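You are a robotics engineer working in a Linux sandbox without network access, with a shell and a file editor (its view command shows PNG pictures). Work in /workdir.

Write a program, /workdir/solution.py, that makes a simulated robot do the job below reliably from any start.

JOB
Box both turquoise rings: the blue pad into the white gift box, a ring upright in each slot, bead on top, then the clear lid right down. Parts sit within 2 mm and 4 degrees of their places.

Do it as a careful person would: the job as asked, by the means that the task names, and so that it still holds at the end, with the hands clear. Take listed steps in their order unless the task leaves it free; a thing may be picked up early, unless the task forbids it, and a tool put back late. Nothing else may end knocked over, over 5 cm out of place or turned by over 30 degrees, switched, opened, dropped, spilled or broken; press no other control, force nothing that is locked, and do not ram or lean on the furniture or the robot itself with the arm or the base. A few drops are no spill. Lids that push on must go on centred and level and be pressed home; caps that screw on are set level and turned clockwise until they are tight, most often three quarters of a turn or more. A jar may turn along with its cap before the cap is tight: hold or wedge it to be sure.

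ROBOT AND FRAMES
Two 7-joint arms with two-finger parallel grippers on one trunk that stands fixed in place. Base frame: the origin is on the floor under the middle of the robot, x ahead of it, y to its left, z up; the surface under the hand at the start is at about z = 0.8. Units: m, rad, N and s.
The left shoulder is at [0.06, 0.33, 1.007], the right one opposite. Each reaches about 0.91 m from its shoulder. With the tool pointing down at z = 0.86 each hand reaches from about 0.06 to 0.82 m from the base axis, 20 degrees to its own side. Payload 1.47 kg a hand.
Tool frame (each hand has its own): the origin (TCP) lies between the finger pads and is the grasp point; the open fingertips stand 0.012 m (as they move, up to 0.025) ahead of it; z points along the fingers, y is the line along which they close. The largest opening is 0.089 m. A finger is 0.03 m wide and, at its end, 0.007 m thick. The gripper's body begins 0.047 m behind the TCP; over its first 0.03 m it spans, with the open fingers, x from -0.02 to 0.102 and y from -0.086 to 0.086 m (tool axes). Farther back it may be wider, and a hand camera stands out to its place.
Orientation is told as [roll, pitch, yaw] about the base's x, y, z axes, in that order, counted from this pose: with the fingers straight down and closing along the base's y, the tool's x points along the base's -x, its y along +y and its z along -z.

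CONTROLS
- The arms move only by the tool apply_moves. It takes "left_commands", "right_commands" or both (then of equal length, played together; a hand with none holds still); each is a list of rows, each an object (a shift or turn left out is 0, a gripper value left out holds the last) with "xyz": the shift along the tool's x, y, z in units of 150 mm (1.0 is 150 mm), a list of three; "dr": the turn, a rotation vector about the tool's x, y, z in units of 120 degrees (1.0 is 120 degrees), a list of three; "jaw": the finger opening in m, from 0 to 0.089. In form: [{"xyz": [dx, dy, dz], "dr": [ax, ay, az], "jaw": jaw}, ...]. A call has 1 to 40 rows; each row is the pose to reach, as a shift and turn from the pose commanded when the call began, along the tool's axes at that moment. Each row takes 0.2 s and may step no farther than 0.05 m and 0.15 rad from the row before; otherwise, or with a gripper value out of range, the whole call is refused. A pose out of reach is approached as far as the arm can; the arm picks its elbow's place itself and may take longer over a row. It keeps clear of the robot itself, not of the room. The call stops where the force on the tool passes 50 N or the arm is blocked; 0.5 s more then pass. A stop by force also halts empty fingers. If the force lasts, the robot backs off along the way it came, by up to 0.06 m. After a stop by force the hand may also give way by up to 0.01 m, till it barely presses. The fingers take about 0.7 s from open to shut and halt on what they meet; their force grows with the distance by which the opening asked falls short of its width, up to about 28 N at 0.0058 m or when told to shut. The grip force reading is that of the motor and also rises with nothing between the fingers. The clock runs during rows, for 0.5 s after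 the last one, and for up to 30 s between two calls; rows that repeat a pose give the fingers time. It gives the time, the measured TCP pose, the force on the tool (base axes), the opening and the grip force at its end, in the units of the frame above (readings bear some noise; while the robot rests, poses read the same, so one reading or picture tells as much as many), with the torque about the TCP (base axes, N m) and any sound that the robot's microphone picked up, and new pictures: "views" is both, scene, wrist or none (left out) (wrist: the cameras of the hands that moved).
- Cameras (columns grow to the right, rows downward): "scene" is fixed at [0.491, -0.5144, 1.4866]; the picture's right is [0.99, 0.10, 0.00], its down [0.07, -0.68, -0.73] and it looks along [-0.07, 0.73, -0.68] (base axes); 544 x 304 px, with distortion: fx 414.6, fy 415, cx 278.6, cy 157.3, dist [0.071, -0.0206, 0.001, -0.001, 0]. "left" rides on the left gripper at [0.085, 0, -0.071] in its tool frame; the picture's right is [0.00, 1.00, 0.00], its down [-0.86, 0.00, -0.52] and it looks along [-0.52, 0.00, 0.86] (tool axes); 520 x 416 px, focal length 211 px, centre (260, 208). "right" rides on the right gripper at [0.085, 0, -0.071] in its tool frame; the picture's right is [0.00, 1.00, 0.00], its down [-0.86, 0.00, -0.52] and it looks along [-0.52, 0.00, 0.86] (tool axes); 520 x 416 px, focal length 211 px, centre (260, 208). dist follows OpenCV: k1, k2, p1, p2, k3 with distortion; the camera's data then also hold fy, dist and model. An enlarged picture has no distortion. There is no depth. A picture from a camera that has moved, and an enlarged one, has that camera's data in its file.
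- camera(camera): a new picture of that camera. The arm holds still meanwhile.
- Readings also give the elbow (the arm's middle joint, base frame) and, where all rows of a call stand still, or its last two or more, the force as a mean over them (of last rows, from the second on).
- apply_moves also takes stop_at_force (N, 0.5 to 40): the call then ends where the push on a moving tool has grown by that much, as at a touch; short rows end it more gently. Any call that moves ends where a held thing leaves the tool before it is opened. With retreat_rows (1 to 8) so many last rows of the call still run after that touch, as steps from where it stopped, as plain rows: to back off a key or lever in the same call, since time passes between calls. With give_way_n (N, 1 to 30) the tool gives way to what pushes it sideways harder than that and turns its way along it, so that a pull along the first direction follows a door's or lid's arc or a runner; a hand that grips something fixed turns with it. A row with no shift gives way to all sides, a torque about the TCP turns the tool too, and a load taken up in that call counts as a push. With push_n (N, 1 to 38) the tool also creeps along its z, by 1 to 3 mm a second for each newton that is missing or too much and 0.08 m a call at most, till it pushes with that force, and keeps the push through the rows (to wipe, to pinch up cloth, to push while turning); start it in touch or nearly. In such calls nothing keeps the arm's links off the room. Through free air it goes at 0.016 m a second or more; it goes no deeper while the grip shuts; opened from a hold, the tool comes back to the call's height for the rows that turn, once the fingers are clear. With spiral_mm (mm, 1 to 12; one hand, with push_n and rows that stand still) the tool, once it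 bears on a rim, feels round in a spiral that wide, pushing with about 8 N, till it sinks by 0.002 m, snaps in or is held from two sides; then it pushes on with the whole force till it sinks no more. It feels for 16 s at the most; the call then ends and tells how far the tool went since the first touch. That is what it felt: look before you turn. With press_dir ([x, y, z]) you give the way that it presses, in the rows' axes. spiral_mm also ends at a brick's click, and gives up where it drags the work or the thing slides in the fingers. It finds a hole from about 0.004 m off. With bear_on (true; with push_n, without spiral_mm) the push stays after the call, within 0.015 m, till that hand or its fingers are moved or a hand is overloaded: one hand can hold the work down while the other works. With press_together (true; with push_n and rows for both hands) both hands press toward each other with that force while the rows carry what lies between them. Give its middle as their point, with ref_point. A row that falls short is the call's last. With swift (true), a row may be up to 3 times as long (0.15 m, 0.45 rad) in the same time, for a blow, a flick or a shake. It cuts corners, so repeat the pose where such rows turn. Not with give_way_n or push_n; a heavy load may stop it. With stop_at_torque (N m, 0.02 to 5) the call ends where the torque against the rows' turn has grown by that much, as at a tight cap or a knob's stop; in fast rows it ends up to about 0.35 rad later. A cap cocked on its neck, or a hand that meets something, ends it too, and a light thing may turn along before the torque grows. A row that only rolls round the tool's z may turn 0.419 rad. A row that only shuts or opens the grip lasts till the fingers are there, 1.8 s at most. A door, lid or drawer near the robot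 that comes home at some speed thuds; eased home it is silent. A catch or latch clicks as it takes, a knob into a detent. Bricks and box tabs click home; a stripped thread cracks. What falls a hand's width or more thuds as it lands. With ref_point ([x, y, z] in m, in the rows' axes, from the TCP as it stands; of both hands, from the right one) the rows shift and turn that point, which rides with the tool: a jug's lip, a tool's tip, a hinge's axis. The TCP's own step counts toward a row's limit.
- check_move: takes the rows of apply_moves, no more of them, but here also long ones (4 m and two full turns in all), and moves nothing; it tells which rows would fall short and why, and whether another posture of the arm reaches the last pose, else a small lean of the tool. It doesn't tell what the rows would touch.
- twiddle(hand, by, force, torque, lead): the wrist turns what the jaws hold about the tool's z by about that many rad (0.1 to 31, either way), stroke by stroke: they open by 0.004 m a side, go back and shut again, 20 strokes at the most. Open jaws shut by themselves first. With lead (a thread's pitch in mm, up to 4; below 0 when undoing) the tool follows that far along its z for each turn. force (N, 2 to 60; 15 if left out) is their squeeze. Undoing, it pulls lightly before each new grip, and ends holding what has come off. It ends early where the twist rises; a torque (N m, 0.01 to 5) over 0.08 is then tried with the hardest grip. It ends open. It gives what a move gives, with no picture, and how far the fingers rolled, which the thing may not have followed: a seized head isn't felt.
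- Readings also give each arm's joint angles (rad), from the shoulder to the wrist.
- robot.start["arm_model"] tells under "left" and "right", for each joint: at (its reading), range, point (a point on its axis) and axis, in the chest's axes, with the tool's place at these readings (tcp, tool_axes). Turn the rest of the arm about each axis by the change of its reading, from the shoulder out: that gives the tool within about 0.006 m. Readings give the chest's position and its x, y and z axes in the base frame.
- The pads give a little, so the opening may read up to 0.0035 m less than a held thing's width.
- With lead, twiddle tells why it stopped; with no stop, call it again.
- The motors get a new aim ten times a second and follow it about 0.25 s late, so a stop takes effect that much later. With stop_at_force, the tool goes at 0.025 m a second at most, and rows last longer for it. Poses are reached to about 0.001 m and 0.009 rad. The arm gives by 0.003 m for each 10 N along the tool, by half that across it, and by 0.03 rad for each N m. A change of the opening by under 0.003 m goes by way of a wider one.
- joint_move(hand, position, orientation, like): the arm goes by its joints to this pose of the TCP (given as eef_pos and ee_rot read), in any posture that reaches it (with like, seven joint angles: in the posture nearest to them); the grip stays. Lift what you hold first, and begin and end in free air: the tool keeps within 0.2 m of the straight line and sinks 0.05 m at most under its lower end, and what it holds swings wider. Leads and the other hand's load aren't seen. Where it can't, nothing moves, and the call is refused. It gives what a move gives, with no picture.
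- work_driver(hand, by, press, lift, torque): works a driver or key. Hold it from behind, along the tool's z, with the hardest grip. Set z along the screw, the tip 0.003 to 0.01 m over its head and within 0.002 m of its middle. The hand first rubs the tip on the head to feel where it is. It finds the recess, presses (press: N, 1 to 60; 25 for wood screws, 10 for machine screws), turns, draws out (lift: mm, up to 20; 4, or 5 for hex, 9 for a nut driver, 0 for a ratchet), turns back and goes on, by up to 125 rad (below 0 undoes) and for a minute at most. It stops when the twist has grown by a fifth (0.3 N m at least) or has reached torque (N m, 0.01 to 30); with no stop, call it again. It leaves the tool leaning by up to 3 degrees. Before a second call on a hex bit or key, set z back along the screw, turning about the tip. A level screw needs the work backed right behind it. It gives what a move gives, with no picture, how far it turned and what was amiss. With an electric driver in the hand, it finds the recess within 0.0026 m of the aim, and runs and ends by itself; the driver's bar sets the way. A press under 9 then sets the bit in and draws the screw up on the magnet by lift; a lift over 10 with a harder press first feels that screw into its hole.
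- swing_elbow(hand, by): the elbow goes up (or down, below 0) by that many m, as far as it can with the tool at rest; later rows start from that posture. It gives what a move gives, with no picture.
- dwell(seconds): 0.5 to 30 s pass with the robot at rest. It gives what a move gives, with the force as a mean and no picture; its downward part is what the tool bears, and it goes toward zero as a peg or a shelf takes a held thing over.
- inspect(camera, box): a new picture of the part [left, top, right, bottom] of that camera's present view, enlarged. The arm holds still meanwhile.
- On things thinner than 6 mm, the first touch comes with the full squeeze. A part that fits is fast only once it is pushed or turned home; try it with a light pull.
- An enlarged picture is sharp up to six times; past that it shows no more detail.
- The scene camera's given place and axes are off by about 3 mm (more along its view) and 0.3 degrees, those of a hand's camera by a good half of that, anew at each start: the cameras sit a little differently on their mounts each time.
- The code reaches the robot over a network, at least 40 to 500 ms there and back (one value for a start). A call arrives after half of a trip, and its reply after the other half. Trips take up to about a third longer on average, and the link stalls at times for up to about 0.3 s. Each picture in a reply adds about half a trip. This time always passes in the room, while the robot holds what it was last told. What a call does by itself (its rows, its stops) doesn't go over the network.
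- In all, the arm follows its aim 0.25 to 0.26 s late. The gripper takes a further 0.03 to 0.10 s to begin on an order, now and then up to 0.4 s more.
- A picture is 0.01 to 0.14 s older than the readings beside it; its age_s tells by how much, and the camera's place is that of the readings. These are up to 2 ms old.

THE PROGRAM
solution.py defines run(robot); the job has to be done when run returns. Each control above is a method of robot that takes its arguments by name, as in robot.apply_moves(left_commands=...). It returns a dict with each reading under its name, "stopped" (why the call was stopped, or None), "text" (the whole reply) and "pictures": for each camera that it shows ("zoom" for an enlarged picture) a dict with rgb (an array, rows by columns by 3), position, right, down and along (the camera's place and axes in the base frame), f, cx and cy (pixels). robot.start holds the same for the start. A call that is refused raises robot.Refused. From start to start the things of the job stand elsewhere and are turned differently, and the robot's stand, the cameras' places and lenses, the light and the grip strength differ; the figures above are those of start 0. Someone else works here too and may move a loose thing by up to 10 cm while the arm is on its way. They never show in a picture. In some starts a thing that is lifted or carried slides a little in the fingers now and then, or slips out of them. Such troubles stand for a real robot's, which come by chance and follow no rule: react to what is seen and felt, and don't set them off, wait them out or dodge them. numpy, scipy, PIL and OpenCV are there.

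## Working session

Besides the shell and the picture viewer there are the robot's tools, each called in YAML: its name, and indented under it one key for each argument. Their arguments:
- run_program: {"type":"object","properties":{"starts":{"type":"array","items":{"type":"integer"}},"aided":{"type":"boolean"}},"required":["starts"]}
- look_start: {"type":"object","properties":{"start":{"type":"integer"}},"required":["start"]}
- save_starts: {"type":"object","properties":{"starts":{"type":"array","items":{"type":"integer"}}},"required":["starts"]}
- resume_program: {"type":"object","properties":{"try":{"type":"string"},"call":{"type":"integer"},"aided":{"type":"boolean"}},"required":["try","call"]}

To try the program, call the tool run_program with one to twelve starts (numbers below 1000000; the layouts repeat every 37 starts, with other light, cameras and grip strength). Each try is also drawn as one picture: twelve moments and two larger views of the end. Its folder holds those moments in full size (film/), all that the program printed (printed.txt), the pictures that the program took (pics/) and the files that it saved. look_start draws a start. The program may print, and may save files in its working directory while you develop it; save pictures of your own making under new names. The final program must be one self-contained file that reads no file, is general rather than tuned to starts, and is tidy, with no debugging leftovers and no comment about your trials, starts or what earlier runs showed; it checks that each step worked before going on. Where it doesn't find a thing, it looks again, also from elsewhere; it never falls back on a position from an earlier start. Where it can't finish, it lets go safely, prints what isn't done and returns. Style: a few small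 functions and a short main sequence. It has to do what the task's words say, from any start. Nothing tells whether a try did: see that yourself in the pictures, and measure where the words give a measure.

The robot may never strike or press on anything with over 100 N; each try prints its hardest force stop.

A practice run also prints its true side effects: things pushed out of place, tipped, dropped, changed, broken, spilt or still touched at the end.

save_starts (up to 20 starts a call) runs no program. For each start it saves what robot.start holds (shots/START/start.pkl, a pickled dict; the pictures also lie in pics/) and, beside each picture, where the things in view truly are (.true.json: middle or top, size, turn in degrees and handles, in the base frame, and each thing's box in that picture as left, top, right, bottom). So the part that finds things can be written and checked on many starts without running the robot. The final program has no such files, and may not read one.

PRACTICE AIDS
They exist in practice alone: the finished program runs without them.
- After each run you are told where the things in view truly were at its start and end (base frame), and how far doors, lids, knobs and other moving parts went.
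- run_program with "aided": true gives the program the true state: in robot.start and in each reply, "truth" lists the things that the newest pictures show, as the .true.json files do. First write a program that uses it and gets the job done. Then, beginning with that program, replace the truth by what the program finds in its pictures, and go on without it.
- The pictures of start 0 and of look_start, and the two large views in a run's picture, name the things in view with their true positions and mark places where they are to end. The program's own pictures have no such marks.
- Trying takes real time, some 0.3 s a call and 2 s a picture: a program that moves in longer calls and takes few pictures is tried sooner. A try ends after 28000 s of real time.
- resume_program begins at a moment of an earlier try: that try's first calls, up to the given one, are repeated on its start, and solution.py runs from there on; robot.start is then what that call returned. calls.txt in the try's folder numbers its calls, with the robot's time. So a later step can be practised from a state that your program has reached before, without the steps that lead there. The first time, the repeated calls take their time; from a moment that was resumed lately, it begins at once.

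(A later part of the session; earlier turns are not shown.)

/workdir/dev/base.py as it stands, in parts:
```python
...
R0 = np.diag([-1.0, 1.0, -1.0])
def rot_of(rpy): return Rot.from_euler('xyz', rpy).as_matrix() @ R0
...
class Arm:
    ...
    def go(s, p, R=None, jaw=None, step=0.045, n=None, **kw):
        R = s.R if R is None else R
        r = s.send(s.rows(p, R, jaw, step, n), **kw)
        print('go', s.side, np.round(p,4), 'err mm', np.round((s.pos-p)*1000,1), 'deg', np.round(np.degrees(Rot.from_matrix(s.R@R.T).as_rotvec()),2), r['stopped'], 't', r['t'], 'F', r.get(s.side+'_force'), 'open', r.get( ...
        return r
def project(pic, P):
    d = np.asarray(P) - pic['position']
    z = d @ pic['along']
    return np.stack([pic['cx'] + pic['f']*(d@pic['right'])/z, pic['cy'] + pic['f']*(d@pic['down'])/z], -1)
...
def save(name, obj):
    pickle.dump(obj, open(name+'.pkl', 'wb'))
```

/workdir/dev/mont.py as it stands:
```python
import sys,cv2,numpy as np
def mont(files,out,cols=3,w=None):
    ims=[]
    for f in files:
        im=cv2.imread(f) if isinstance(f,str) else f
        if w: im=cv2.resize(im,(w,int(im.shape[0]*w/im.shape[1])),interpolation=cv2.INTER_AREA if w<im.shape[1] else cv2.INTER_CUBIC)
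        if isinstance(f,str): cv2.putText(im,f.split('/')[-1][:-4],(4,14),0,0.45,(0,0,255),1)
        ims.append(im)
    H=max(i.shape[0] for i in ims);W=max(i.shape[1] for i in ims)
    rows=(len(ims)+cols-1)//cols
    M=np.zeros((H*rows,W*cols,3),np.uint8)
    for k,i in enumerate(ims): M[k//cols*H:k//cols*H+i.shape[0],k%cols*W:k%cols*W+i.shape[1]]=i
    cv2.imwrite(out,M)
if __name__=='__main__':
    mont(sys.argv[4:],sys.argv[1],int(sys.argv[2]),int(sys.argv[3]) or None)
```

```bash
cd /workdir; cat > dev/explore4.py <<'E'
SH = {'left':np.array([0.06,0.33]),'right':np.array([0.06,-0.33])}
def snap(arm, P, rad, log, tag, extra=None):
    pic = arm.cam()
    d = P - pic['position']; z = d@pic['along']
    u, v = project(pic, P); h = max(35, pic['f']*rad/z*1.15); w = h*1.25
    u = np.clip(u, w, 520-w); v = np.clip(v, h, 416-h)
    r = arm.robot.inspect(camera=arm.side, box=[int(u-w), int(v-h), int(u-w)+int(2*w), int(v-h)+int(2*h)])
    log.append(dict(tag=tag, side=arm.side, pic=r['pictures']['zoom'], pos=arm.pos, R=arm.R, opening=arm.st['r'][arm.side+'_opening'], truth=extra))
def cam(s):
    R=s.R
    return dict(position=s.pos+R@[0.085,0,-0.0705], right=R@[0,1,0], down=R@[-0.856,0,-0.517], along=R@[-0.517,0,0.856], f=210.6,cx=260,cy=208)
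Arm.cam = cam
def run(robot):
    st = {'r': dict(robot.start)}
    A = {s:Arm(robot,s,st) for s in ('left','right')}
    log=[]
    home = {'left':[0.36,0.30,1.05],'right':[0.36,-0.30,1.05]}
    for side, arm in A.items():
        sg = 1 if side=='left' else -1
        arm.go([0.47, sg*0.2, 0.95], rot_of([0,0,0.2*sg]))
        for jaw in (0.0,0.02,0.045,0.06,0.075,0.089):
            arm.go(arm.pos, jaw=jaw)
            snap(arm, arm.pos+arm.R@[0,0,0.008], 0.02+jaw*0.42, log, 'fingers')
        arm.go(home[side], R0)
    truth = robot.start['truth']
    things = [t for t in truth if t['name'] in ('turquoise ring','clear lid','gift box','slotted pad','ring holder')]
    for side, arm in A.items():
        sg = 1 if side=='left' else -1
        for t in things:
            c = np.array(t['centre'])
            near = min(SH, key=lambda s: np.linalg.norm(c[:2]-SH[s]))
            if near!=side and t['name']!='slotted pad': continue
            if np.linalg.norm(c[:2]-SH[side])>0.69: continue
            az = np.arctan2(*(c[:2]-SH[side])[::-1])
            rad = 0.02 if 'ring' in t['name'] and 'holder' not in t['name'] else np.linalg.norm(t['size'])/2
            for dy, off, z in ((20,0.03,0.875),(70,0.0,0.865),(120,0.05,0.88),(170,0.02,0.87)):
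                if t['name']=='ring holder' and dy in(70,170): continue
                Rm = rot_of([0,0,az+sg*np.radians(dy)])
                p = c - Rm[:,0]*off; p[2]=z
                arm.go(p, Rm)
                r = robot.dwell(seconds=0.5); st['r'].update(r)
                snap(arm, c, rad, log, t['name'], t)
            arm.go(arm.pos+[0,0,0.02], rot_of([0,0,az+sg*np.radians(60)]))
        arm.go(home[side], R0)
    save('log', log)
E
cat dev/base.py dev/explore4.py | sed "s/print('go'/0 and print('go'/" > solution.py
```

```text
(no output)
```

run_program:
  starts: [9,5,24,4]
  aided: true

```text
start 9: the program ran to its end; ended at 188 s after 115 calls; force stops 0; side effects: none; picture: runs/007_start9/film.png
truly, at the start (base frame, m): gift box middle [0.584, -0.171, 0.809], turned -68.0 degrees; slotted pad middle [0.655, -0.012, 0.81], turned 12.0 degrees; turquoise ring middle [0.424, -0.16, 0.804], turned -4.0 degrees; turquoise ring middle [0.495, -0.093, 0.82], turned -109.0 degrees; clear lid middle [0.542, -0.281, 0.817], turned 112.0 degrees; ring holder middle [0.475, -0.086, 0.809], turned -109.0 degrees; side nippers middle [0.476, -0.494, 0.806], turned 92.0 degrees; side nippers handle middle [0.514, -0.499, 0.806], turned to 25.0 degrees (shut 25.0, open 0.0); lamp shade middle [0.617, -0.593, 1.149], turned to 0.0 degrees (shut -40.0, open 40.0); drying cloth middle [0.551, 0.153, 0.801]
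truly, at the end (base frame, m): gift box middle [0.584, -0.171, 0.809], turned -68.0 degrees; slotted pad middle [0.655, -0.012, 0.81], turned 12.0 degrees; turquoise ring middle [0.424, -0.16, 0.804], turned -4.0 degrees; turquoise ring middle [0.495, -0.093, 0.82], turned -109.0 degrees; clear lid middle [0.542, -0.281, 0.817], turned 112.0 degrees; side nippers middle [0.476, -0.494, 0.806], turned 92.0 degrees; ring holder middle [0.475, -0.086, 0.809], turned -109.0 degrees; drying cloth middle [0.551, 0.153, 0.801]; side nippers handle middle [0.514, -0.499, 0.806], turned to 25.0 degrees (shut 25.0, open 0.0); lamp shade middle [0.617, -0.593, 1.149], turned to 0.0 degrees (shut -40.0, open 40.0); round-nose pliers handle middle [0.674, -0.5, 0.806], turned to 18.3 degrees (shut 18.0, open 0.0); round-nose pliers middle [0.704, -0.474, 0.805], turned -32.0 degrees
truly, parts that move: side nippers handle turns from 25 (shut) to 0 (open) degrees: 25 at the start, 25 to 25 on the way, 25 at the end; lamp shade turns from -40 (shut) to 40 (open) degrees: 0 at the start, 0 to 0 on the way, 0 at the end; round-nose pliers handle turns from 18 (shut) to 0 (open) degrees: 18.3 at the start, 18.3 to 18.3 on the way, 18.3 at the end

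start 5: the program ran to its end; ended at 133 s after 115 calls; force stops 0; side effects: none; picture: runs/007_start5/film.png
truly, at the start (base frame, m): gift box middle [0.667, 0.033, 0.809], turned 179.0 degrees; slotted pad middle [0.452, 0.058, 0.81], turned 99.0 degrees; turquoise ring middle [0.416, -0.106, 0.813], turned -130.0 degrees; turquoise ring middle [0.513, -0.006, 0.813], turned 175.0 degrees; clear lid middle [0.449, -0.176, 0.817], turned 169.0 degrees; drying cloth middle [0.551, 0.253, 0.801]; ring holder middle [0.496, -0.027, 0.809], turned -100.0 degrees; side nippers middle [0.476, -0.394, 0.806], turned 92.0 degrees; side nippers handle middle [0.514, -0.399, 0.806], turned to 25.0 degrees (shut 25.0, open 0.0); lamp shade middle [0.617, -0.493, 1.149], turned to 0.0 degrees (shut -40.0, open 40.0)
truly, at the end (base frame, m): gift box middle [0.609, 0.065, 0.809], turned -179.0 degrees; slotted pad middle [0.452, 0.058, 0.81], turned 99.0 degrees; turquoise ring middle [0.416, -0.106, 0.813], turned -130.0 degrees; turquoise ring middle [0.513, -0.006, 0.813], turned 175.0 degrees; clear lid middle [0.449, -0.176, 0.817], turned 169.0 degrees; side nippers middle [0.476, -0.394, 0.806], turned 92.0 degrees; side nippers handle middle [0.514, -0.399, 0.806], turned to 25.0 degrees (shut 25.0, open 0.0); drying cloth middle [0.551, 0.253, 0.801]; lamp shade middle [0.617, -0.493, 1.149], turned to 0.0 degrees (shut -40.0, open 40.0); ring holder middle [0.496, -0.027, 0.809], turned -100.0 degrees; round-nose pliers handle middle [0.674, -0.4, 0.806], turned to 18.3 degrees (shut 18.0, open 0.0); crimping pliers middle [0.548, -0.588, 0.805], turned 10.0 degrees; round-nose pliers middle [0.704, -0.374, 0.805], turned -32.0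 degrees; flat-nose pliers middle [0.689, -0.482, 0.805], turned -6.0 degrees; crimping pliers handle middle [0.546, -0.618, 0.805], turned to 15.8 degrees (shut 16.0, open 0.0)
truly, parts that move: side nippers handle turns from 25 (shut) to 0 (open) degrees: 25 at the start, 25 to 25 on the way, 25 at the end; lamp shade turns from -40 (shut) to 40 (open) degrees: 0 at the start, 0 to 0 on the way, 0 at the end; round-nose pliers handle turns from 18 (shut) to 0 (open) degrees: 18.3 at the start, 18.3 to 18.3 on the way, 18.3 at the end; crimping pliers handle turns from 16 (shut) to 0 (open) degrees: 15.8 at the start, 15.8 to 15.8 on the way, 15.8 at the end; flat-nose pliers handle turns from 13 (shut) to 0 (open) degrees: 13.4 at the start, 13.4 to 13.4 on the way, 13.4 at the end

start 24: the program ran to its end; ended at 148 s after 115 calls; force stops 0; side effects: none; picture: runs/007_start24/film.png
truly, at the start (base frame, m): gift box middle [0.675, -0.056, 0.809], turned -97.0 degrees; slotted pad middle [0.576, 0.105, 0.81], turned 77.0 degrees; turquoise ring middle [0.51, 0.071, 0.813], turned -161.0 degrees; turquoise ring middle [0.609, -0.026, 0.804], turned -82.0 degrees; clear lid middle [0.505, -0.192, 0.817], turned 27.0 degrees; ring holder middle [0.561, -0.046, 0.809], turned -110.0 degrees; drying cloth middle [0.601, 0.253, 0.801]; side nippers middle [0.527, -0.394, 0.806], turned 92.0 degrees; side nippers handle middle [0.564, -0.399, 0.806], turned to 25.0 degrees (shut 25.0, open 0.0)
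truly, at the end (base frame, m): gift box middle [0.675, -0.056, 0.809], turned -97.0 degrees; slotted pad middle [0.576, 0.105, 0.81], turned 77.0 degrees; turquoise ring middle [0.51, 0.071, 0.813], turned -161.0 degrees; turquoise ring middle [0.609, -0.026, 0.804], turned -82.0 degrees; clear lid middle [0.505, -0.192, 0.817], turned 27.0 degrees; side nippers middle [0.527, -0.394, 0.806], turned 92.0 degrees; side nippers handle middle [0.564, -0.399, 0.806], turned to 25.0 degrees (shut 25.0, open 0.0); drying cloth middle [0.601, 0.253, 0.801]; lamp shade middle [0.667, -0.493, 1.149], turned to 0.0 degrees (shut -40.0, open 40.0); ring holder middle [0.561, -0.046, 0.809], turned -110.0 degrees; crimping pliers middle [0.598, -0.588, 0.805], turned 10.0 degrees; round-nose pliers handle middle [0.724, -0.399, 0.806], turned to 18.3 degrees (shut 18.0, open 0.0)
truly, parts that move: side nippers handle turns from 25 (shut) to 0 (open) degrees: 25 at the start, 25 to 25 on the way, 25 at the end; round-nose pliers handle turns from 18 (shut) to 0 (open) degrees: 18.3 at the start, 18.3 to 18.3 on the way, 18.3 at the end; lamp shade turns from -40 (shut) to 40 (open) degrees: 0 at the start, 0 to 0 on the way, 0 at the end; flat-nose pliers handle turns from 13 (shut) to 0 (open) degrees: 13.4 at the start, 13.4 to 13.4 on the way, 13.4 at the end

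start 4: the program ran to its end; ended at 113 s after 102 calls; force stops 0; side effects: none; picture: runs/007_start4/film.png
truly, at the start (base frame, m): gift box middle [0.586, -0.13, 0.809], turned -3.0 degrees; slotted pad middle [0.668, -0.01, 0.81], turned -120.0 degrees; turquoise ring middle [0.451, 0.063, 0.813], turned -49.0 degrees; turquoise ring middle [0.545, -0.027, 0.82], turned -97.0 degrees; clear lid middle [0.465, -0.104, 0.817], turned -131.0 degrees; ring holder middle [0.525, -0.024, 0.809], turned -97.0 degrees; drying cloth middle [0.551, 0.253, 0.801]; side nippers middle [0.476, -0.394, 0.806], turned 92.0 degrees; lamp shade middle [0.617, -0.493, 1.149], turned to 0.0 degrees (shut -40.0, open 40.0); side nippers handle middle [0.514, -0.399, 0.806], turned to 25.0 degrees (shut 25.0, open 0.0)
truly, at the end (base frame, m): gift box middle [0.586, -0.13, 0.809], turned -3.0 degrees; slotted pad middle [0.668, -0.01, 0.81], turned -120.0 degrees; turquoise ring middle [0.451, 0.063, 0.813], turned -49.0 degrees; turquoise ring middle [0.545, -0.027, 0.82], turned -97.0 degrees; clear lid middle [0.465, -0.104, 0.817], turned -131.0 degrees; side nippers middle [0.476, -0.394, 0.806], turned 92.0 degrees; side nippers handle middle [0.514, -0.399, 0.806], turned to 25.0 degrees (shut 25.0, open 0.0); drying cloth middle [0.551, 0.253, 0.801]; lamp shade middle [0.617, -0.493, 1.149], turned to 0.0 degrees (shut -40.0, open 40.0); ring holder middle [0.525, -0.024, 0.809], turned -97.0 degrees; round-nose pliers handle middle [0.674, -0.4, 0.806], turned to 18.3 degrees (shut 18.0, open 0.0); crimping pliers middle [0.548, -0.588, 0.805], turned 10.0 degrees; round-nose pliers middle [0.704, -0.374, 0.805], turned -32.0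 degrees; flat-nose pliers middle [0.689, -0.482, 0.805], turned -6.0 degrees; crimping pliers handle middle [0.546, -0.618, 0.805], turned to 15.8 degrees (shut 16.0, open 0.0)
truly, parts that move: lamp shade turns from -40 (shut) to 40 (open) degrees: 0 at the start, 0 to 0 on the way, 0 at the end; side nippers handle turns from 25 (shut) to 0 (open) degrees: 25 at the start, 25 to 25 on the way, 25 at the end; round-nose pliers handle turns from 18 (shut) to 0 (open) degrees: 18.3 at the start, 18.3 to 18.3 on the way, 18.3 at the end; crimping pliers handle turns from 16 (shut) to 0 (open) degrees: 15.8 at the start, 15.8 to 15.8 on the way, 15.8 at the end
```

```bash
cd /workdir; ls runs
```

```text
002_start1
004_start0
005_start2
006_start0
007_start24
007_start4
007_start5
007_start9
```

```bash
cd /workdir; cat > dev/t1.py <<'E'
import pickle,cv2,sys,numpy as np
sys.path.insert(0,'dev')
from mont import mont
ims=[]
for s in (9,5,24,4):
    for e in pickle.load(open(f'runs/007_start{s}/log.pkl','rb')):
        if e['tag']=='turquoise ring' and (e['truth']['tilt']>0 or (e['truth']['centre'][2]>0.815 and s==9)):
            ims.append(e['pic']['rgb'][:,:,::-1].copy())
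mont(ims,'view/a.png',4,390)
E
python3 dev/t1.py
```

```text
(no output)
```

View /workdir/view/a.png

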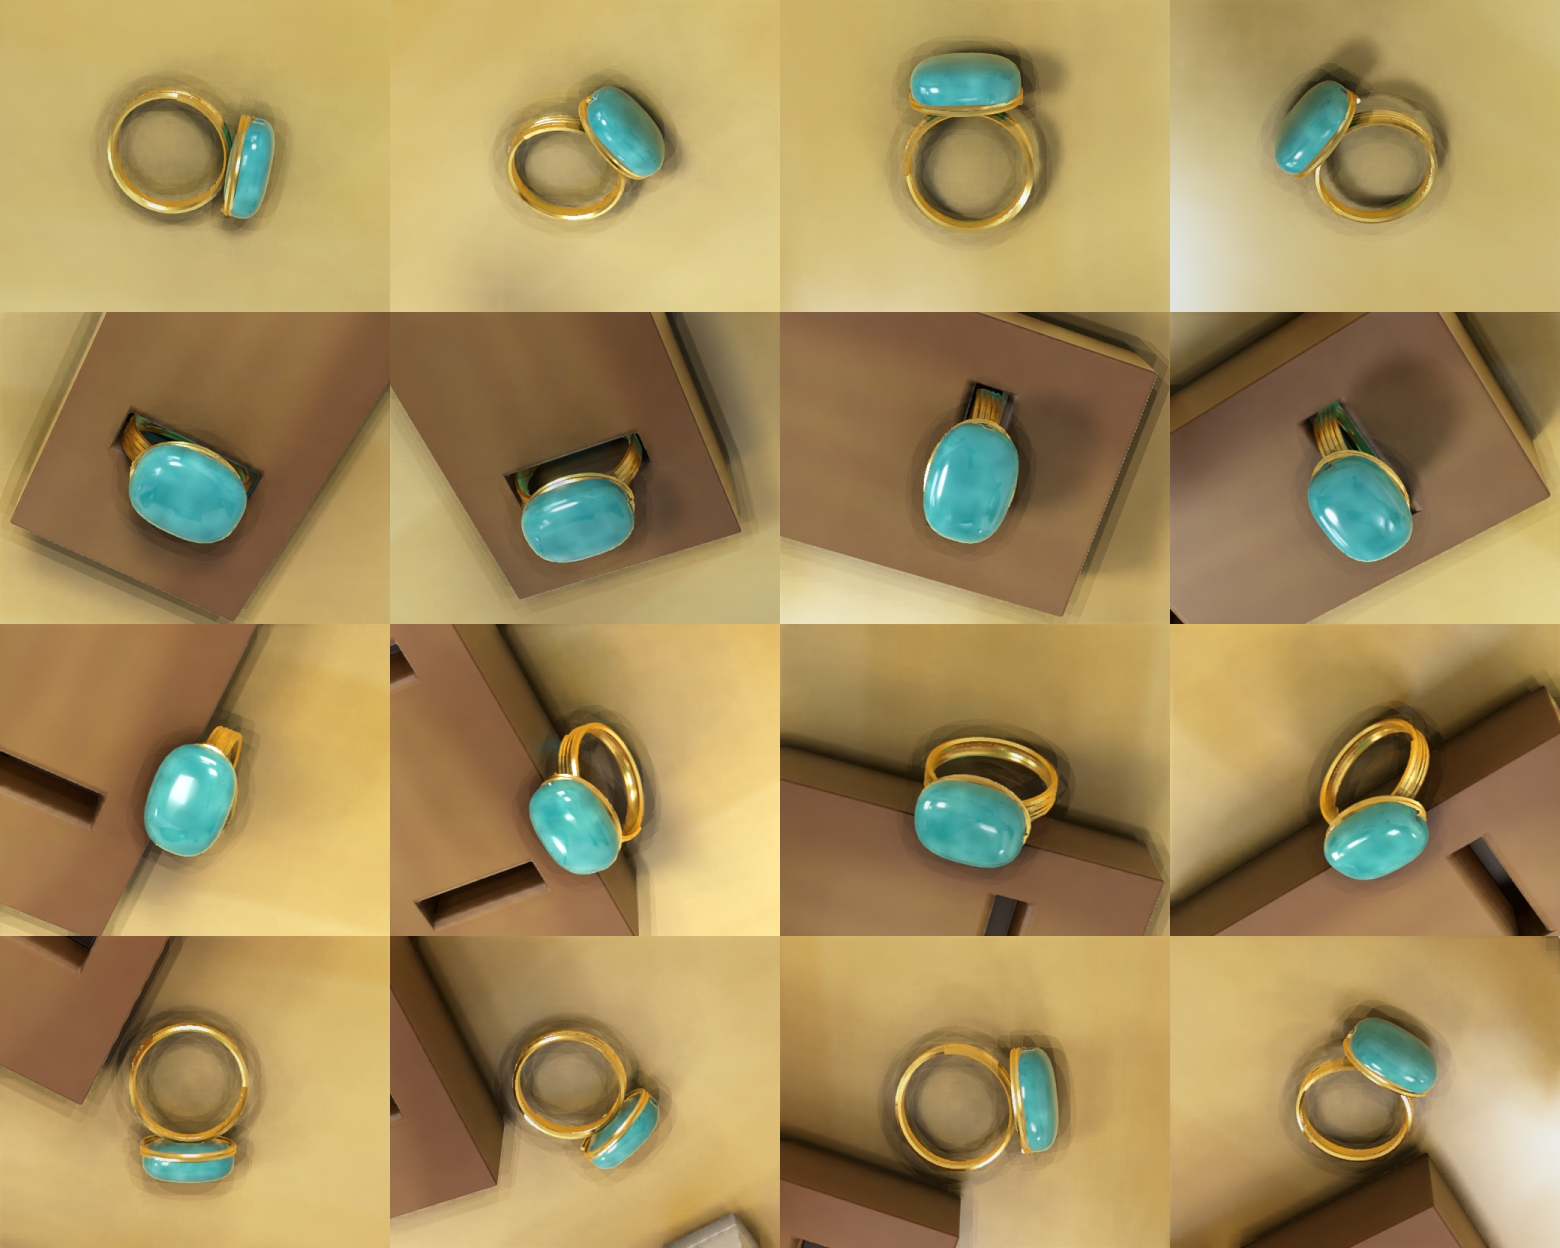

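```bash
cd /workdir; cat > dev/meas.py <<'E'
import numpy as np, cv2, pickle, sys
sys.path.insert(0,'/workdir/dev')
from base import *
from mont import mont
from scipy.optimize import least_squares
def rv(w): return Rot.from_rotvec(w).as_matrix()
MOUNT_R = np.array([[0,1,0],[-0.856,0,-0.517],[-0.517,0,0.856]]); MOUNT_R=Rot.from_matrix(MOUNT_R).as_matrix()
MOUNT_P = np.array([0.085,0,-0.0706])
class V:
    def __init__(s, pic):
        s.pic=pic; s.rgb=pic['rgb']; s.img=cv2.GaussianBlur(pic['rgb'].astype(np.float32),(0,0),0.8)
        s.C0=np.array(pic['position']); s.R0=Rot.from_matrix(np.array([pic['right'],pic['down'],pic['along']])).as_matrix()
        s.f=pic['f']; s.c=np.array([pic['cx'],pic['cy']])-0.5
        s.tR=s.R0.T@MOUNT_R; s.tp=s.C0-s.tR@MOUNT_P
        s.set(np.zeros(6))
    def set(s,m):
        s.C=s.C0+s.tR@m[:3]; s.R=rv(m[3:6])@s.R0
    def proj(s,P):
        q=(P-s.C)@s.R.T; return q[...,:2]/q[...,2:]*s.f+s.c
    def ray(s,uv):
        return np.r_[(np.asarray(uv)-s.c)/s.f,1]@s.R
    def on_z(s,uv,z):
        d=s.ray(uv); return s.C+d*(z-s.C[2])/d[2]
    def edge(s,P,T,r,cue=None):
        p=s.proj(P); t=s.proj(P+T*1e-4)-p; t/=np.linalg.norm(t,axis=1,keepdims=True); n=np.c_[-t[:,1],t[:,0]]
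        ss=np.arange(-r,r+0.01,0.5)
        q=(p[:,None]+ss[None,:,None]*n[:,None]).astype(np.float32)
        prof=sum(cv2.remap(s.img,q[...,0]+np.float32(k*t[:,0:1]),q[...,1]+np.float32(k*t[:,1:2]),cv2.INTER_LINEAR,borderMode=cv2.BORDER_REPLICATE) for k in(-2,0,2))/3
        if cue is not None: prof=(prof@cue)[...,None]
        g=np.linalg.norm(prof[:,2:]-prof[:,:-2],axis=2); sm=ss[1:-1]
        k=np.clip(np.argmax(g*np.exp(-0.5*(sm/(r*0.7))**2),1),1,len(sm)-2); i=np.arange(len(k))
        for _ in range(3): k=np.clip(k+np.where(g[i,k+1]>g[i,k],1,np.where(g[i,k-1]>g[i,k],-1,0)),1,len(sm)-2)
        a,b,c=g[i,k-1],g[i,k],g[i,k+1]
        off=sm[k]+0.5*np.clip(0.5*(a-c)/np.minimum(a-2*b+c,-1e-6),-1,1)
        H,W=s.rgb.shape[:2]; ok=(p[:,0]>3)&(p[:,0]<W-4)&(p[:,1]>3)&(p[:,1]<H-4)
        return p+off[:,None]*n, n, np.minimum(b/8,1)*ok*(b>2)
def seg(a,b,n=14):
    a,b=np.array(a,float),np.array(b,float); t=np.linspace(0.1,0.9,n)[:,None]
    return a+(b-a)*t, np.tile((b-a)/np.linalg.norm(b-a),(n,1))
def rect(hx,hy,z,cx=0,cy=0,n=14):
    c=[(cx+hx,cy+hy,z),(cx-hx,cy+hy,z),(cx-hx,cy-hy,z),(cx+hx,cy-hy,z)]
    return [seg(c[i],c[(i+1)%4],n) for i in range(4)]
def posts(hx,hy,z0,z1,n=5): return [seg((a*hx,b*hy,z0),(a*hx,b*hy,z1),n) for a in(-1,1) for b in(-1,1)]
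def cat(l): return np.vstack([a for a,b in l]),np.vstack([b for a,b in l])
def hidden(P,C,solids,eps=2e-4):
    h=np.zeros(len(P),bool); d=C-P
    for lo,hi in solids:
        t0=(np.array(lo)+eps-P)/d; t1=(np.array(hi)-eps-P)/d
        a=np.minimum(t0,t1).max(1); b=np.maximum(t0,t1).min(1)
        h|=(a<b)&(b>0)&(a<1)
    return h
def Rz(a): return rv([0,0,a])
def load(s): return pickle.load(open(f'/workdir/runs/007_start{s}/log.pkl','rb'))
def draw(v,P,scale=1,col=(0,0,255),im=None):
    if im is None: im=cv2.resize(v.rgb[:,:,::-1],None,fx=scale,fy=scale,interpolation=cv2.INTER_CUBIC)
    for p in v.proj(P): cv2.circle(im,tuple(np.round(((p+0.5)*scale-0.5)*16).astype(int)),16,col,-1,cv2.LINE_AA,4)
    return im
def bundle(x,model,views,radii,prior=None,scale=0.4):
    """model(x,k)->(P,T,vis) in world for view k; sets the view's mount itself"""
    for r in radii:
        obs=[]
        for k,v in enumerate(views):
            P,T,vis=model(x,k); q,n,w=v.edge(P,T,r); obs.append((q,n,w*vis))
        def res(x):
            out=[]
            for k,v in enumerate(views):
                P=model(x,k,False)[0]; q,n,w=obs[k]; out.append(((v.proj(P)-q)*n).sum(1)*w)
            if prior: out.append(prior(x))
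            return np.concatenate(out)
        so=least_squares(res,x,loss='cauchy',f_scale=max(scale,r/8),x_scale=1e-3,max_nfev=12); x=so.x
    e=so.fun[so.fun!=0]
    return x,np.median(abs(e)),len(e)
E
cat > dev/m1.py <<'E'
exec(open('/workdir/dev/meas.py').read())
np.set_printoptions(precision=2,suppress=True,linewidth=160)
mounts={}
for s in (9,5,24,4):
  log=load(s)
  for side in('left','right'):
    es=[e for e in log if e['tag']=='slotted pad' and e['side']==side]
    if not es: continue
    vs=[V(e['pic']) for e in es]; t=es[0]['truth']
    def model(x,k,vis=True):
        v=vs[k]; v.set(x[:6]); h,H=x[10],x[11]
        P,T=cat(rect(h,h,0)+rect(h,h,H)+posts(h,h,0,H)); R=Rz(x[9]); 
        return P@R.T+x[6:9],T@R.T,(~hidden(P,R.T@(v.C-x[6:9]),[((-h,-h,0),(h,h,H))]) if vis else None)
    x=np.r_[np.zeros(6),t['centre'][:2],0.8,np.radians(t['yaw']),0.0225,0.02]
    x,e,n=bundle(x,model,vs,(24,16,8,4,3),prior=lambda x:np.r_[x[:3]/0.002,x[3:6]/0.003,(x[8]-0.8)/0.001]*0.3)
    print(s,side,'mount',x[:3]*1000,np.degrees(x[3:6]),'pos',x[6:9]*1000,np.degrees(x[9]).round(2),t['centre'],t['yaw'],'dims',x[10]*2000,x[11]*1000,'res',round(e,3),n,'off',(vs[0].tp-es[0]['pos'])*1000)
    mounts[s,side]=x[:6]
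    if s==9 and side=='right': mont([draw(v,(lambda m:m[0][m[2]])(model(x,k))) for k,v in enumerate(vs)],'view/a.png',2)
pickle.dump(mounts,open('dev/mounts.pkl','wb'))
E
python3 dev/m1.py
```

```text
9 left mount [-0.28  0.56  1.1 ] [ 0.2  -0.14  0.18] pos [655.74 -12.41 800.36] 11.67 [0.655, -0.012, 0.81] 12.0 dims 44.58706863473906 19.359034535137777 res 0.172 385 off [ 0.47  0.37 -0.41]
9 right mount [-2.62  0.84  5.08] [-0.24 -0.13  0.12] pos [654.75 -12.44 800.02] 11.69 [0.655, -0.012, 0.81] 12.0 dims 44.468066712256366 19.458618970564476 res 0.185 366 off [-0.41  0.16  0.24]
5 left mount [ -1.93  -0.48 -88.21] [-0.2  -0.31  0.6 ] pos [451.78  58.59 888.16] 99.95 [0.452, 0.058, 0.81] 99.0 dims 44.10705813523285 19.21477128232097 res 0.118 385 off [-0.62  0.83 -0.52]
5 right mount [ 0.36 -0.26 26.61] [-0.04  0.3   0.39] pos [452.27  57.69 776.59] 99.41 [0.452, 0.058, 0.81] 99.0 dims 44.35297928916569 19.349351553174554 res 0.187 366 off [ 0.07 -0.04  0.56]
24 left mount [  1.23   0.18 -75.06] [-0.11 -0.29 -0.03] pos [575.62 104.43 872.5 ] 77.14 [0.576, 0.105, 0.81] 77.0 dims 44.349518020804666 19.462154027338816 res 0.16 367 off [-0.62 -0.57 -0.92]
24 right mount [2.84 1.5  0.23] [ 0.31  0.18 -0.01] pos [577.11 104.79 797.6 ] 77.15 [0.576, 0.105, 0.81] 77.0 dims 44.124044413255746 19.66298387402134 res 0.195 384 off [ 0.8  -0.05  0.29]
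4 right mount [ 0.57 -1.62 -2.8 ] [-0.01  0.31 -0.29] pos [668.33  -8.84 799.92] -120.24 [0.668, -0.01, 0.81] -120.0 dims 44.320798484474075 19.412725733410937 res 0.195 368 off [0.54 0.62 0.63]
```

```bash
cd /workdir; cat > dev/m2.py <<'E'
exec(open('/workdir/dev/meas.py').read())
np.set_printoptions(precision=2,suppress=True,linewidth=160)
for s in (9,24):
  log=load(s)
  for side in('left','right'):
    es=[e for e in log if e['tag']!='fingers' and e['side']==side]
    rows=[]
    for e in es:
        v=V(e['pic'])
        rows.append(np.r_[(v.tp-e['pos'])*1000, np.degrees(Rot.from_matrix(v.tR@e['R'].T).as_rotvec()), np.degrees(Rot.from_matrix(e['R'].T@v.tR).as_rotvec())])
    rows=np.array(rows); print(s,side,len(rows),'mean',rows.mean(0),'\n      std',rows.std(0))
    # model: given = pos + R@a + b
    A=np.vstack([np.c_[e['R'],np.eye(3)] for e in es]); y=np.concatenate([e['pic']['position']-e['pos'] for e in es])
    x=np.linalg.lstsq(A,y-A[:,:3]@MOUNT_P,rcond=1e-2)[0]; print('      ',x*1000,(A@x-y+A[:,:3]@MOUNT_P).std()*1000)
E
python3 dev/m2.py
```

```text
9 left 4 mean [ 0.56  0.2  -0.58 -0.09 -0.04 -0.02  0.06  0.04  0.02] 
      std [0.13 0.17 0.13 0.03 0.02 0.03 0.06 0.05 0.03]
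       [-0.04  0.06  0.26  0.51  0.27 -0.26] 0.1123400364984098
9 right 22 mean [-0.37  0.02  0.49 -0.11 -0.01 -0.01  0.   -0.08  0.01] 
      std [0.13 0.13 0.16 0.04 0.03 0.04 0.07 0.05 0.04]
       [ 0.04  0.02 -0.18 -0.38  0.14  0.18] 0.13746370060228172
24 left 8 mean [-0.77 -0.49 -0.79  0.   -0.   -0.06  0.    0.    0.06] 
      std [0.17 0.13 0.13 0.01 0.02 0.05 0.02 0.02 0.05]
       [ 0.   -0.03  0.39 -0.84 -0.45 -0.39] 0.14181290986778108
24 right 18 mean [ 0.62 -0.12  0.58 -0.   -0.02 -0.05 -0.01 -0.02  0.05] 
      std [0.16 0.13 0.17 0.03 0.03 0.04 0.03 0.03 0.04]
       [ 0.05  0.03 -0.27  0.64 -0.12  0.27] 0.16519454240683468
```

```bash
cd /workdir; cat >> dev/meas.py <<'E'
def VE(e):
    v=V(e['pic']); v.tp=np.array(e['pos']); v.tR=e['R']; v.C0=v.tp+v.tR@MOUNT_P; v.R0=MOUNT_R@v.tR.T; v.set(np.zeros(6)); v.e=e; return v
np.set_printoptions(precision=2,suppress=True,linewidth=160)
E
cat > dev/m1.py <<'E'
exec(open('/workdir/dev/meas.py').read())
mounts={}
for s in (9,5,24,4):
  log=load(s)
  for side in('left','right'):
    es=[e for e in log if e['tag']=='slotted pad' and e['side']==side]
    if not es: continue
    vs=[VE(e) for e in es]; t=es[0]['truth']
    def model(x,k,vis=True):
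        v=vs[k]; v.set(x[:6]); h,H=x[9],x[10]; o=np.r_[x[6:8],0.8]
        P,T=cat(rect(h,h,0)+rect(h,h,H)+posts(h,h,0,H)); R=Rz(x[8]); 
        return P@R.T+o,T@R.T,(~hidden(P,R.T@(v.C-o),[((-h,-h,0),(h,h,H))]) if vis else None)
    x=np.r_[np.zeros(6),t['centre'][:2],np.radians(t['yaw']),0.0225,0.02]
    x,e,n=bundle(x,model,vs,(30,24,16,8,4,3),prior=lambda x:np.r_[x[3:6]/0.003]*0.3)
    print(s,side,'mount',x[:3]*1000,np.degrees(x[3:6]),'pos',x[6:8]*1000,np.degrees(x[8]).round(2),t['centre'],t['yaw'],'dims',x[9:]*[2000,1000],'res',round(e,3),n)
    mounts[s,side]=x[:6]
pickle.dump(mounts,open('dev/mounts.pkl','wb'))
log=load(9); ims=[]
for e in [e for e in log if e['tag']=='fingers' and e['side']=='right']:
    im=e['pic']['rgb'][:,:,::-1]; ims.append((255*(im/255.)**0.55).astype(np.uint8))
mont(ims,'view/a.png',3)
E
python3 dev/m1.py
```

```text
9 left mount [-0.14  1.17  2.08] [ 0.27  0.15 -0.59] pos [655.17 -12.51] 10.87 [0.655, -0.012, 0.81] 12.0 dims [44.55 19.43] res 0.292 366
9 right mount [-3.2   0.81  4.96] [-0.31 -0.13 -0.11] pos [655.15 -12.53] 11.51 [0.655, -0.012, 0.81] 12.0 dims [44.31 19.45] res 0.235 362
5 left mount [-0.35  0.35 -0.48] [0.12 0.04 0.07] pos [452.14  57.91] 99.36 [0.452, 0.058, 0.81] 99.0 dims [44.37 19.75] res 0.202 381
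5 right mount [0.56 0.37 1.25] [-0.14  0.48  0.18] pos [452.37  57.99] 99.18 [0.452, 0.058, 0.81] 99.0 dims [44.79 19.55] res 0.223 362
24 left mount [ 1.17  1.08 -1.65] [-0.12  0.08 -0.09] pos [576.55 104.89] 77.04 [0.576, 0.105, 0.81] 77.0 dims [44.28 19.37] res 0.218 362
24 right mount [ 2.63  1.69 -2.12] [ 0.36  0.28 -0.15] pos [576.53 104.85] 77.03 [0.576, 0.105, 0.81] 77.0 dims [43.97 19.57] res 0.229 380
4 right mount [ 0.58 -2.86 -2.7 ] [ 0.11 -0.18 -0.16] pos [667.73  -9.6 ] -119.9 [0.668, -0.01, 0.81] -120.0 dims [44.05 19.53] res 0.244 364
```

View /workdir/view/a.png

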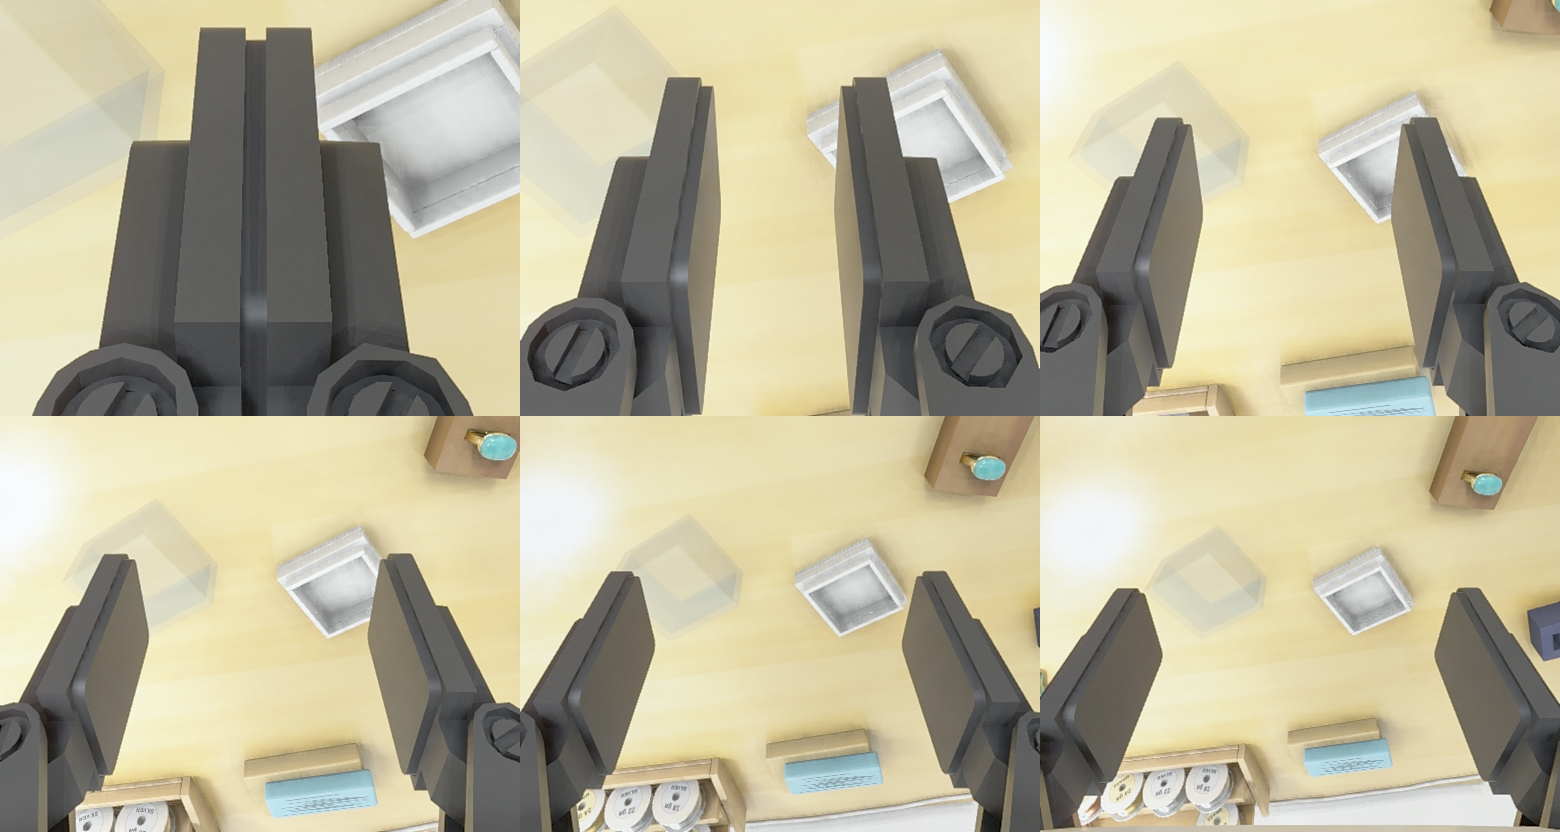

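```bash
cd /workdir; cat > dev/m3.py <<'E'
exec(open('/workdir/dev/meas.py').read())
mounts=pickle.load(open('dev/mounts.pkl','rb')); keys=list(mounts)
vs=[];
for i,(s,side) in enumerate(keys):
    for e in load(s):
        if e['side']==side and e['tag'] in('fingers','slotted pad'):
            v=VE(e); v.i=i; v.s=s; vs.append(v)
S=[9,5,24,4]; pads={v.s:v.e['truth'] for v in vs if v.e['truth']}
names='z0 y0 X yo px pz py bx bz by h H'.split()
g0=np.array([-0.030,0.009,0.016,0.007,-0.0145,0.001,0.0,0.015,0.017,0.0135,0.0222,0.0195])
def fingers(g,op):
    z0,y0,X,yo,px,pz,py,bx,bz,by=g[:10]; tip=z0+np.sqrt(0.055**2-(op/2-y0)**2); L=[]
    for sg in(-1,1):
        y=lambda d: sg*(op/2+d)
        L+=[seg((X,y(0.002),tip),(X,y(0.0065),tip),5),seg((X,y(yo),tip),(X,y(yo),tip-0.011),8)]
        if op>0.04: L+=[seg((0.011,y(py),tip-pz),(-0.011,y(py),tip-pz),8)]
        if op>0.015: L+=[seg((px,y(py),tip-0.005),(px,y(py),tip-0.03),10)]
        if op<0.03: L+=[seg((bx,y(0.008),tip-bz),(bx,y(0.013),tip-bz),4),seg((bx,y(by),tip-bz-0.002),(bx,y(by),tip-bz-0.015),6)]
    return cat(L)
n=len(keys)*6
def model(x,k,vis=True):
    v=vs[k]; v.set(x[v.i*6:v.i*6+6]); g=x[n+12:]
    if v.e['tag']=='fingers':
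        P,T=fingers(g,v.e['opening']); return P@v.tR.T+v.tp,T@v.tR.T,np.ones(len(P))
    j=n+3*S.index(v.s); h,H=g[10:]; o=np.r_[x[j:j+2],0.8]; R=Rz(x[j+2])
    P,T=cat(rect(h,h,0,n=6)+rect(h,h,H,n=6)+posts(h,h,0,H,3))
    return P@R.T+o,T@R.T,(~hidden(P,R.T@(v.C-o),[((-h,-h,0),(h,h,H))]) if vis else None)
x=np.r_[np.concatenate([mounts[k] for k in keys]),np.concatenate([np.r_[pads[s]['centre'][:2],np.radians(pads[s]['yaw'])] for s in S]),g0]
x,e,m=bundle(x,model,vs,(14,8,4,3),prior=lambda x:np.r_[x[:n].reshape(-1,6)[:,3:].ravel()/0.003,(x[n+12:]-g0)/0.002]*0.3)
print(e,m,dict(zip(names,np.round(x[n+12:]*1000,2).tolist())))
for i,k in enumerate(keys): print(k,x[i*6:i*6+3]*1000,np.degrees(x[i*6+3:i*6+6])); mounts[k]=x[i*6:i*6+6]
pickle.dump(mounts,open('dev/mounts2.pkl','wb'))
mont([draw(v,model(x,k)[0]) for k,v in enumerate(vs) if v.i==1 and v.e['tag']=='fingers'],'view/a.png',3)
E
time python3 dev/m3.py
```

```text
0.28690341389506846 3610 {'z0': -31.93, 'y0': 9.15, 'X': 15.83, 'yo': 6.94, 'px': -14.43, 'pz': -1.01, 'py': -0.0, 'bx': 14.02, 'bz': 15.82, 'by': 11.97, 'h': 22.16, 'H': 19.4}
(9, 'left') [-0.95  0.74  2.44] [ 0.03 -0.07  0.1 ]
(9, 'right') [-2.54  0.49  5.16] [-0.06 -0.27 -0.05]
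(5, 'left') [-1.12  0.15 -0.59] [-0.21 -0.03  0.  ]
(5, 'right') [ 0.46 -0.35  3.07] [0.13 0.25 0.15]
(24, 'left') [ 1.47  0.38 -1.75] [-0.03 -0.2  -0.03]
(24, 'right') [ 2.34  0.77 -3.04] [ 0.07 -0.09 -0.14]
(4, 'right') [ 0.72 -1.5  -3.08] [ 0.08  0.35 -0.03]
real	3m11.664s
user	3m0.367s
sys	0m0.793s
```

View /workdir/view/a.png

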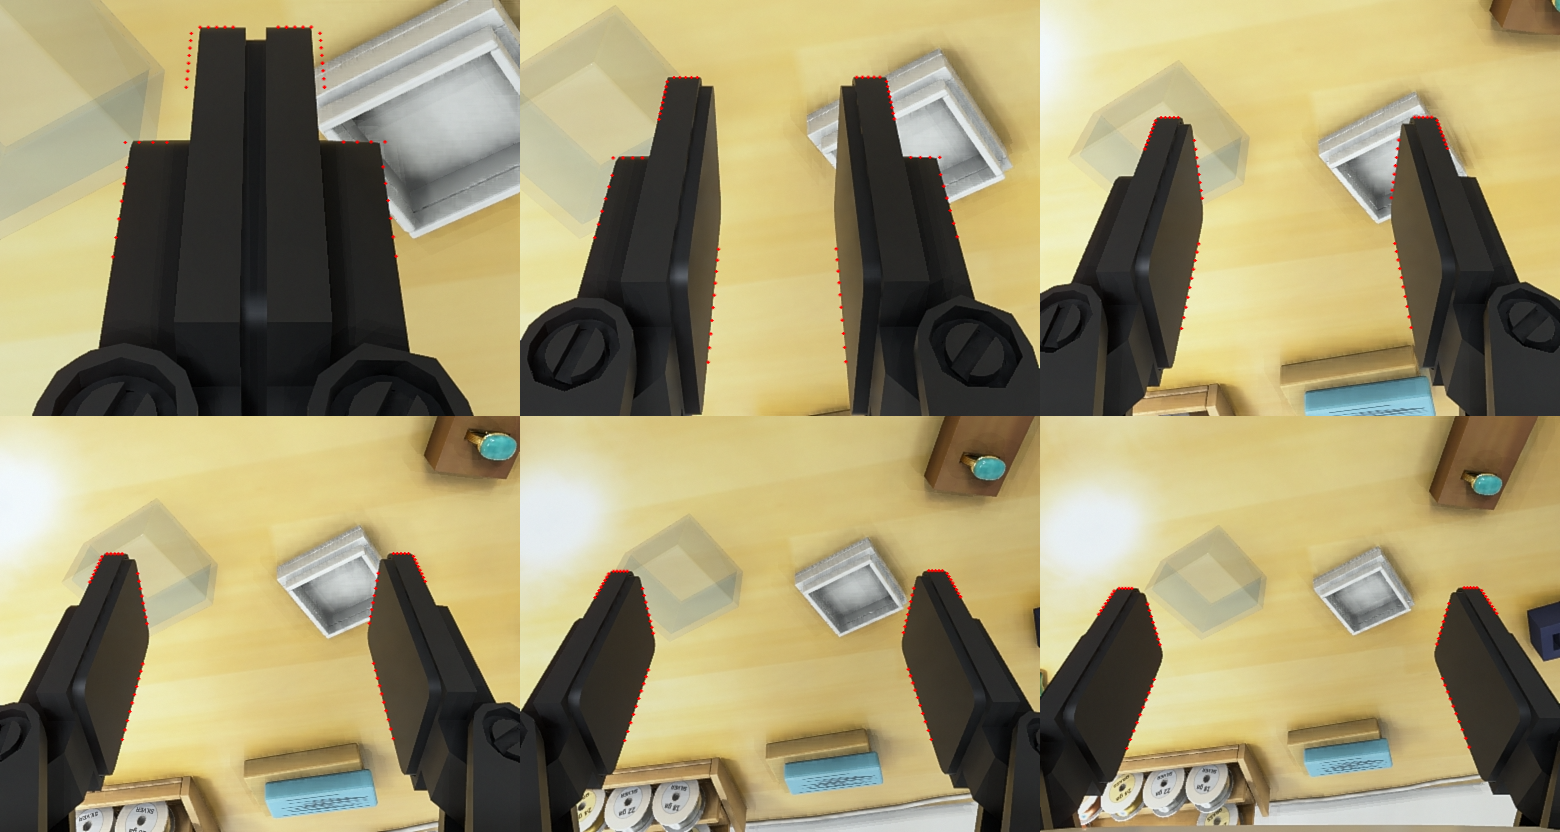

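```bash
cd /workdir; cat >> dev/meas.py <<'E'
def bundle(x,model,views,radii,prior=None,scale=0.4,its=2):
    x=x.copy(); dep=None
    for r in radii:
      for it in range(its):
        H=np.eye(len(x))*1e-3; b=np.zeros(len(x)); es=[]
        if dep is None:
            dep=[]
            for k,v in enumerate(views):
                p=v.proj(model(x,k,False)[0]) if model(x,k,False) else 0
                dep.append([j for j in range(len(x)) if not np.array_equal(v.proj(model(x+np.eye(len(x))[j]*1e-5,k,False)[0]),p)])
        for k,v in enumerate(views):
            P,T,vis=model(x,k); q,n,w=v.edge(P,T,r); w=w*vis; p=v.proj(P); e=((p-q)*n).sum(1)
            J=np.zeros((len(e),len(x)))
            for j in dep[k]:
                x2=x.copy(); x2[j]+=1e-6; P2=model(x2,k,False)[0]; J[:,j]=((v.proj(P2)-p)*n).sum(1)/1e-6
            es.append(e[w>0]); w=w/(1+(e/max(scale,r/4))**2); H+=J.T@(J*w[:,None]); b+=J.T@(w*e)
        if prior:
            e=prior(x); J=np.array([(prior(x+np.eye(len(x))[j]*1e-6)-e)/1e-6 for j in range(len(x))]).T; H+=J.T@J; b+=J.T@e
        x-=np.linalg.solve(H,b)
    es=np.concatenate(es); bundle.H=H
    return x,np.median(abs(es)),len(es)
E
sed -i 's/g0=np.array.*/g0=np.array([-0.030,0.009,0.016,0.006,-0.015,0.001,0.0,0.015,0.017,0.012,0.0222,0.0195])/; s/y(0.0065),tip),5/y(0.0055),tip),5/; s/y(0.013),tip-bz/y(0.011),tip-bz/; s/(14,8,4,3)/(16,12,8,6,4,3)/' dev/m3.py; time python3 dev/m3.py
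```

```text
0.3413973152637501 3677 {'z0': -34.3, 'y0': 9.38, 'X': 17.62, 'yo': 5.91, 'px': -14.34, 'pz': -3.14, 'py': -0.01, 'bx': 14.09, 'bz': 13.46, 'by': 11.97, 'h': 22.16, 'H': 19.46}
(9, 'left') [-0.56  0.69  2.38] [ 0.18 -0.1   0.08]
(9, 'right') [-2.43  0.51  5.09] [-0.03 -0.26 -0.05]
(5, 'left') [-0.91  0.09 -0.54] [-0.12 -0.06  0.01]
(5, 'right') [ 0.37 -0.36  2.74] [0.03 0.24 0.16]
(24, 'left') [ 1.6   0.39 -1.74] [ 0.02 -0.2  -0.03]
(24, 'right') [ 2.45  0.77 -3.03] [ 0.12 -0.09 -0.14]
(4, 'right') [ 0.83 -1.59 -3.03] [ 0.13  0.3  -0.02]
real	0m17.841s
user	0m16.213s
sys	0m0.866s
```

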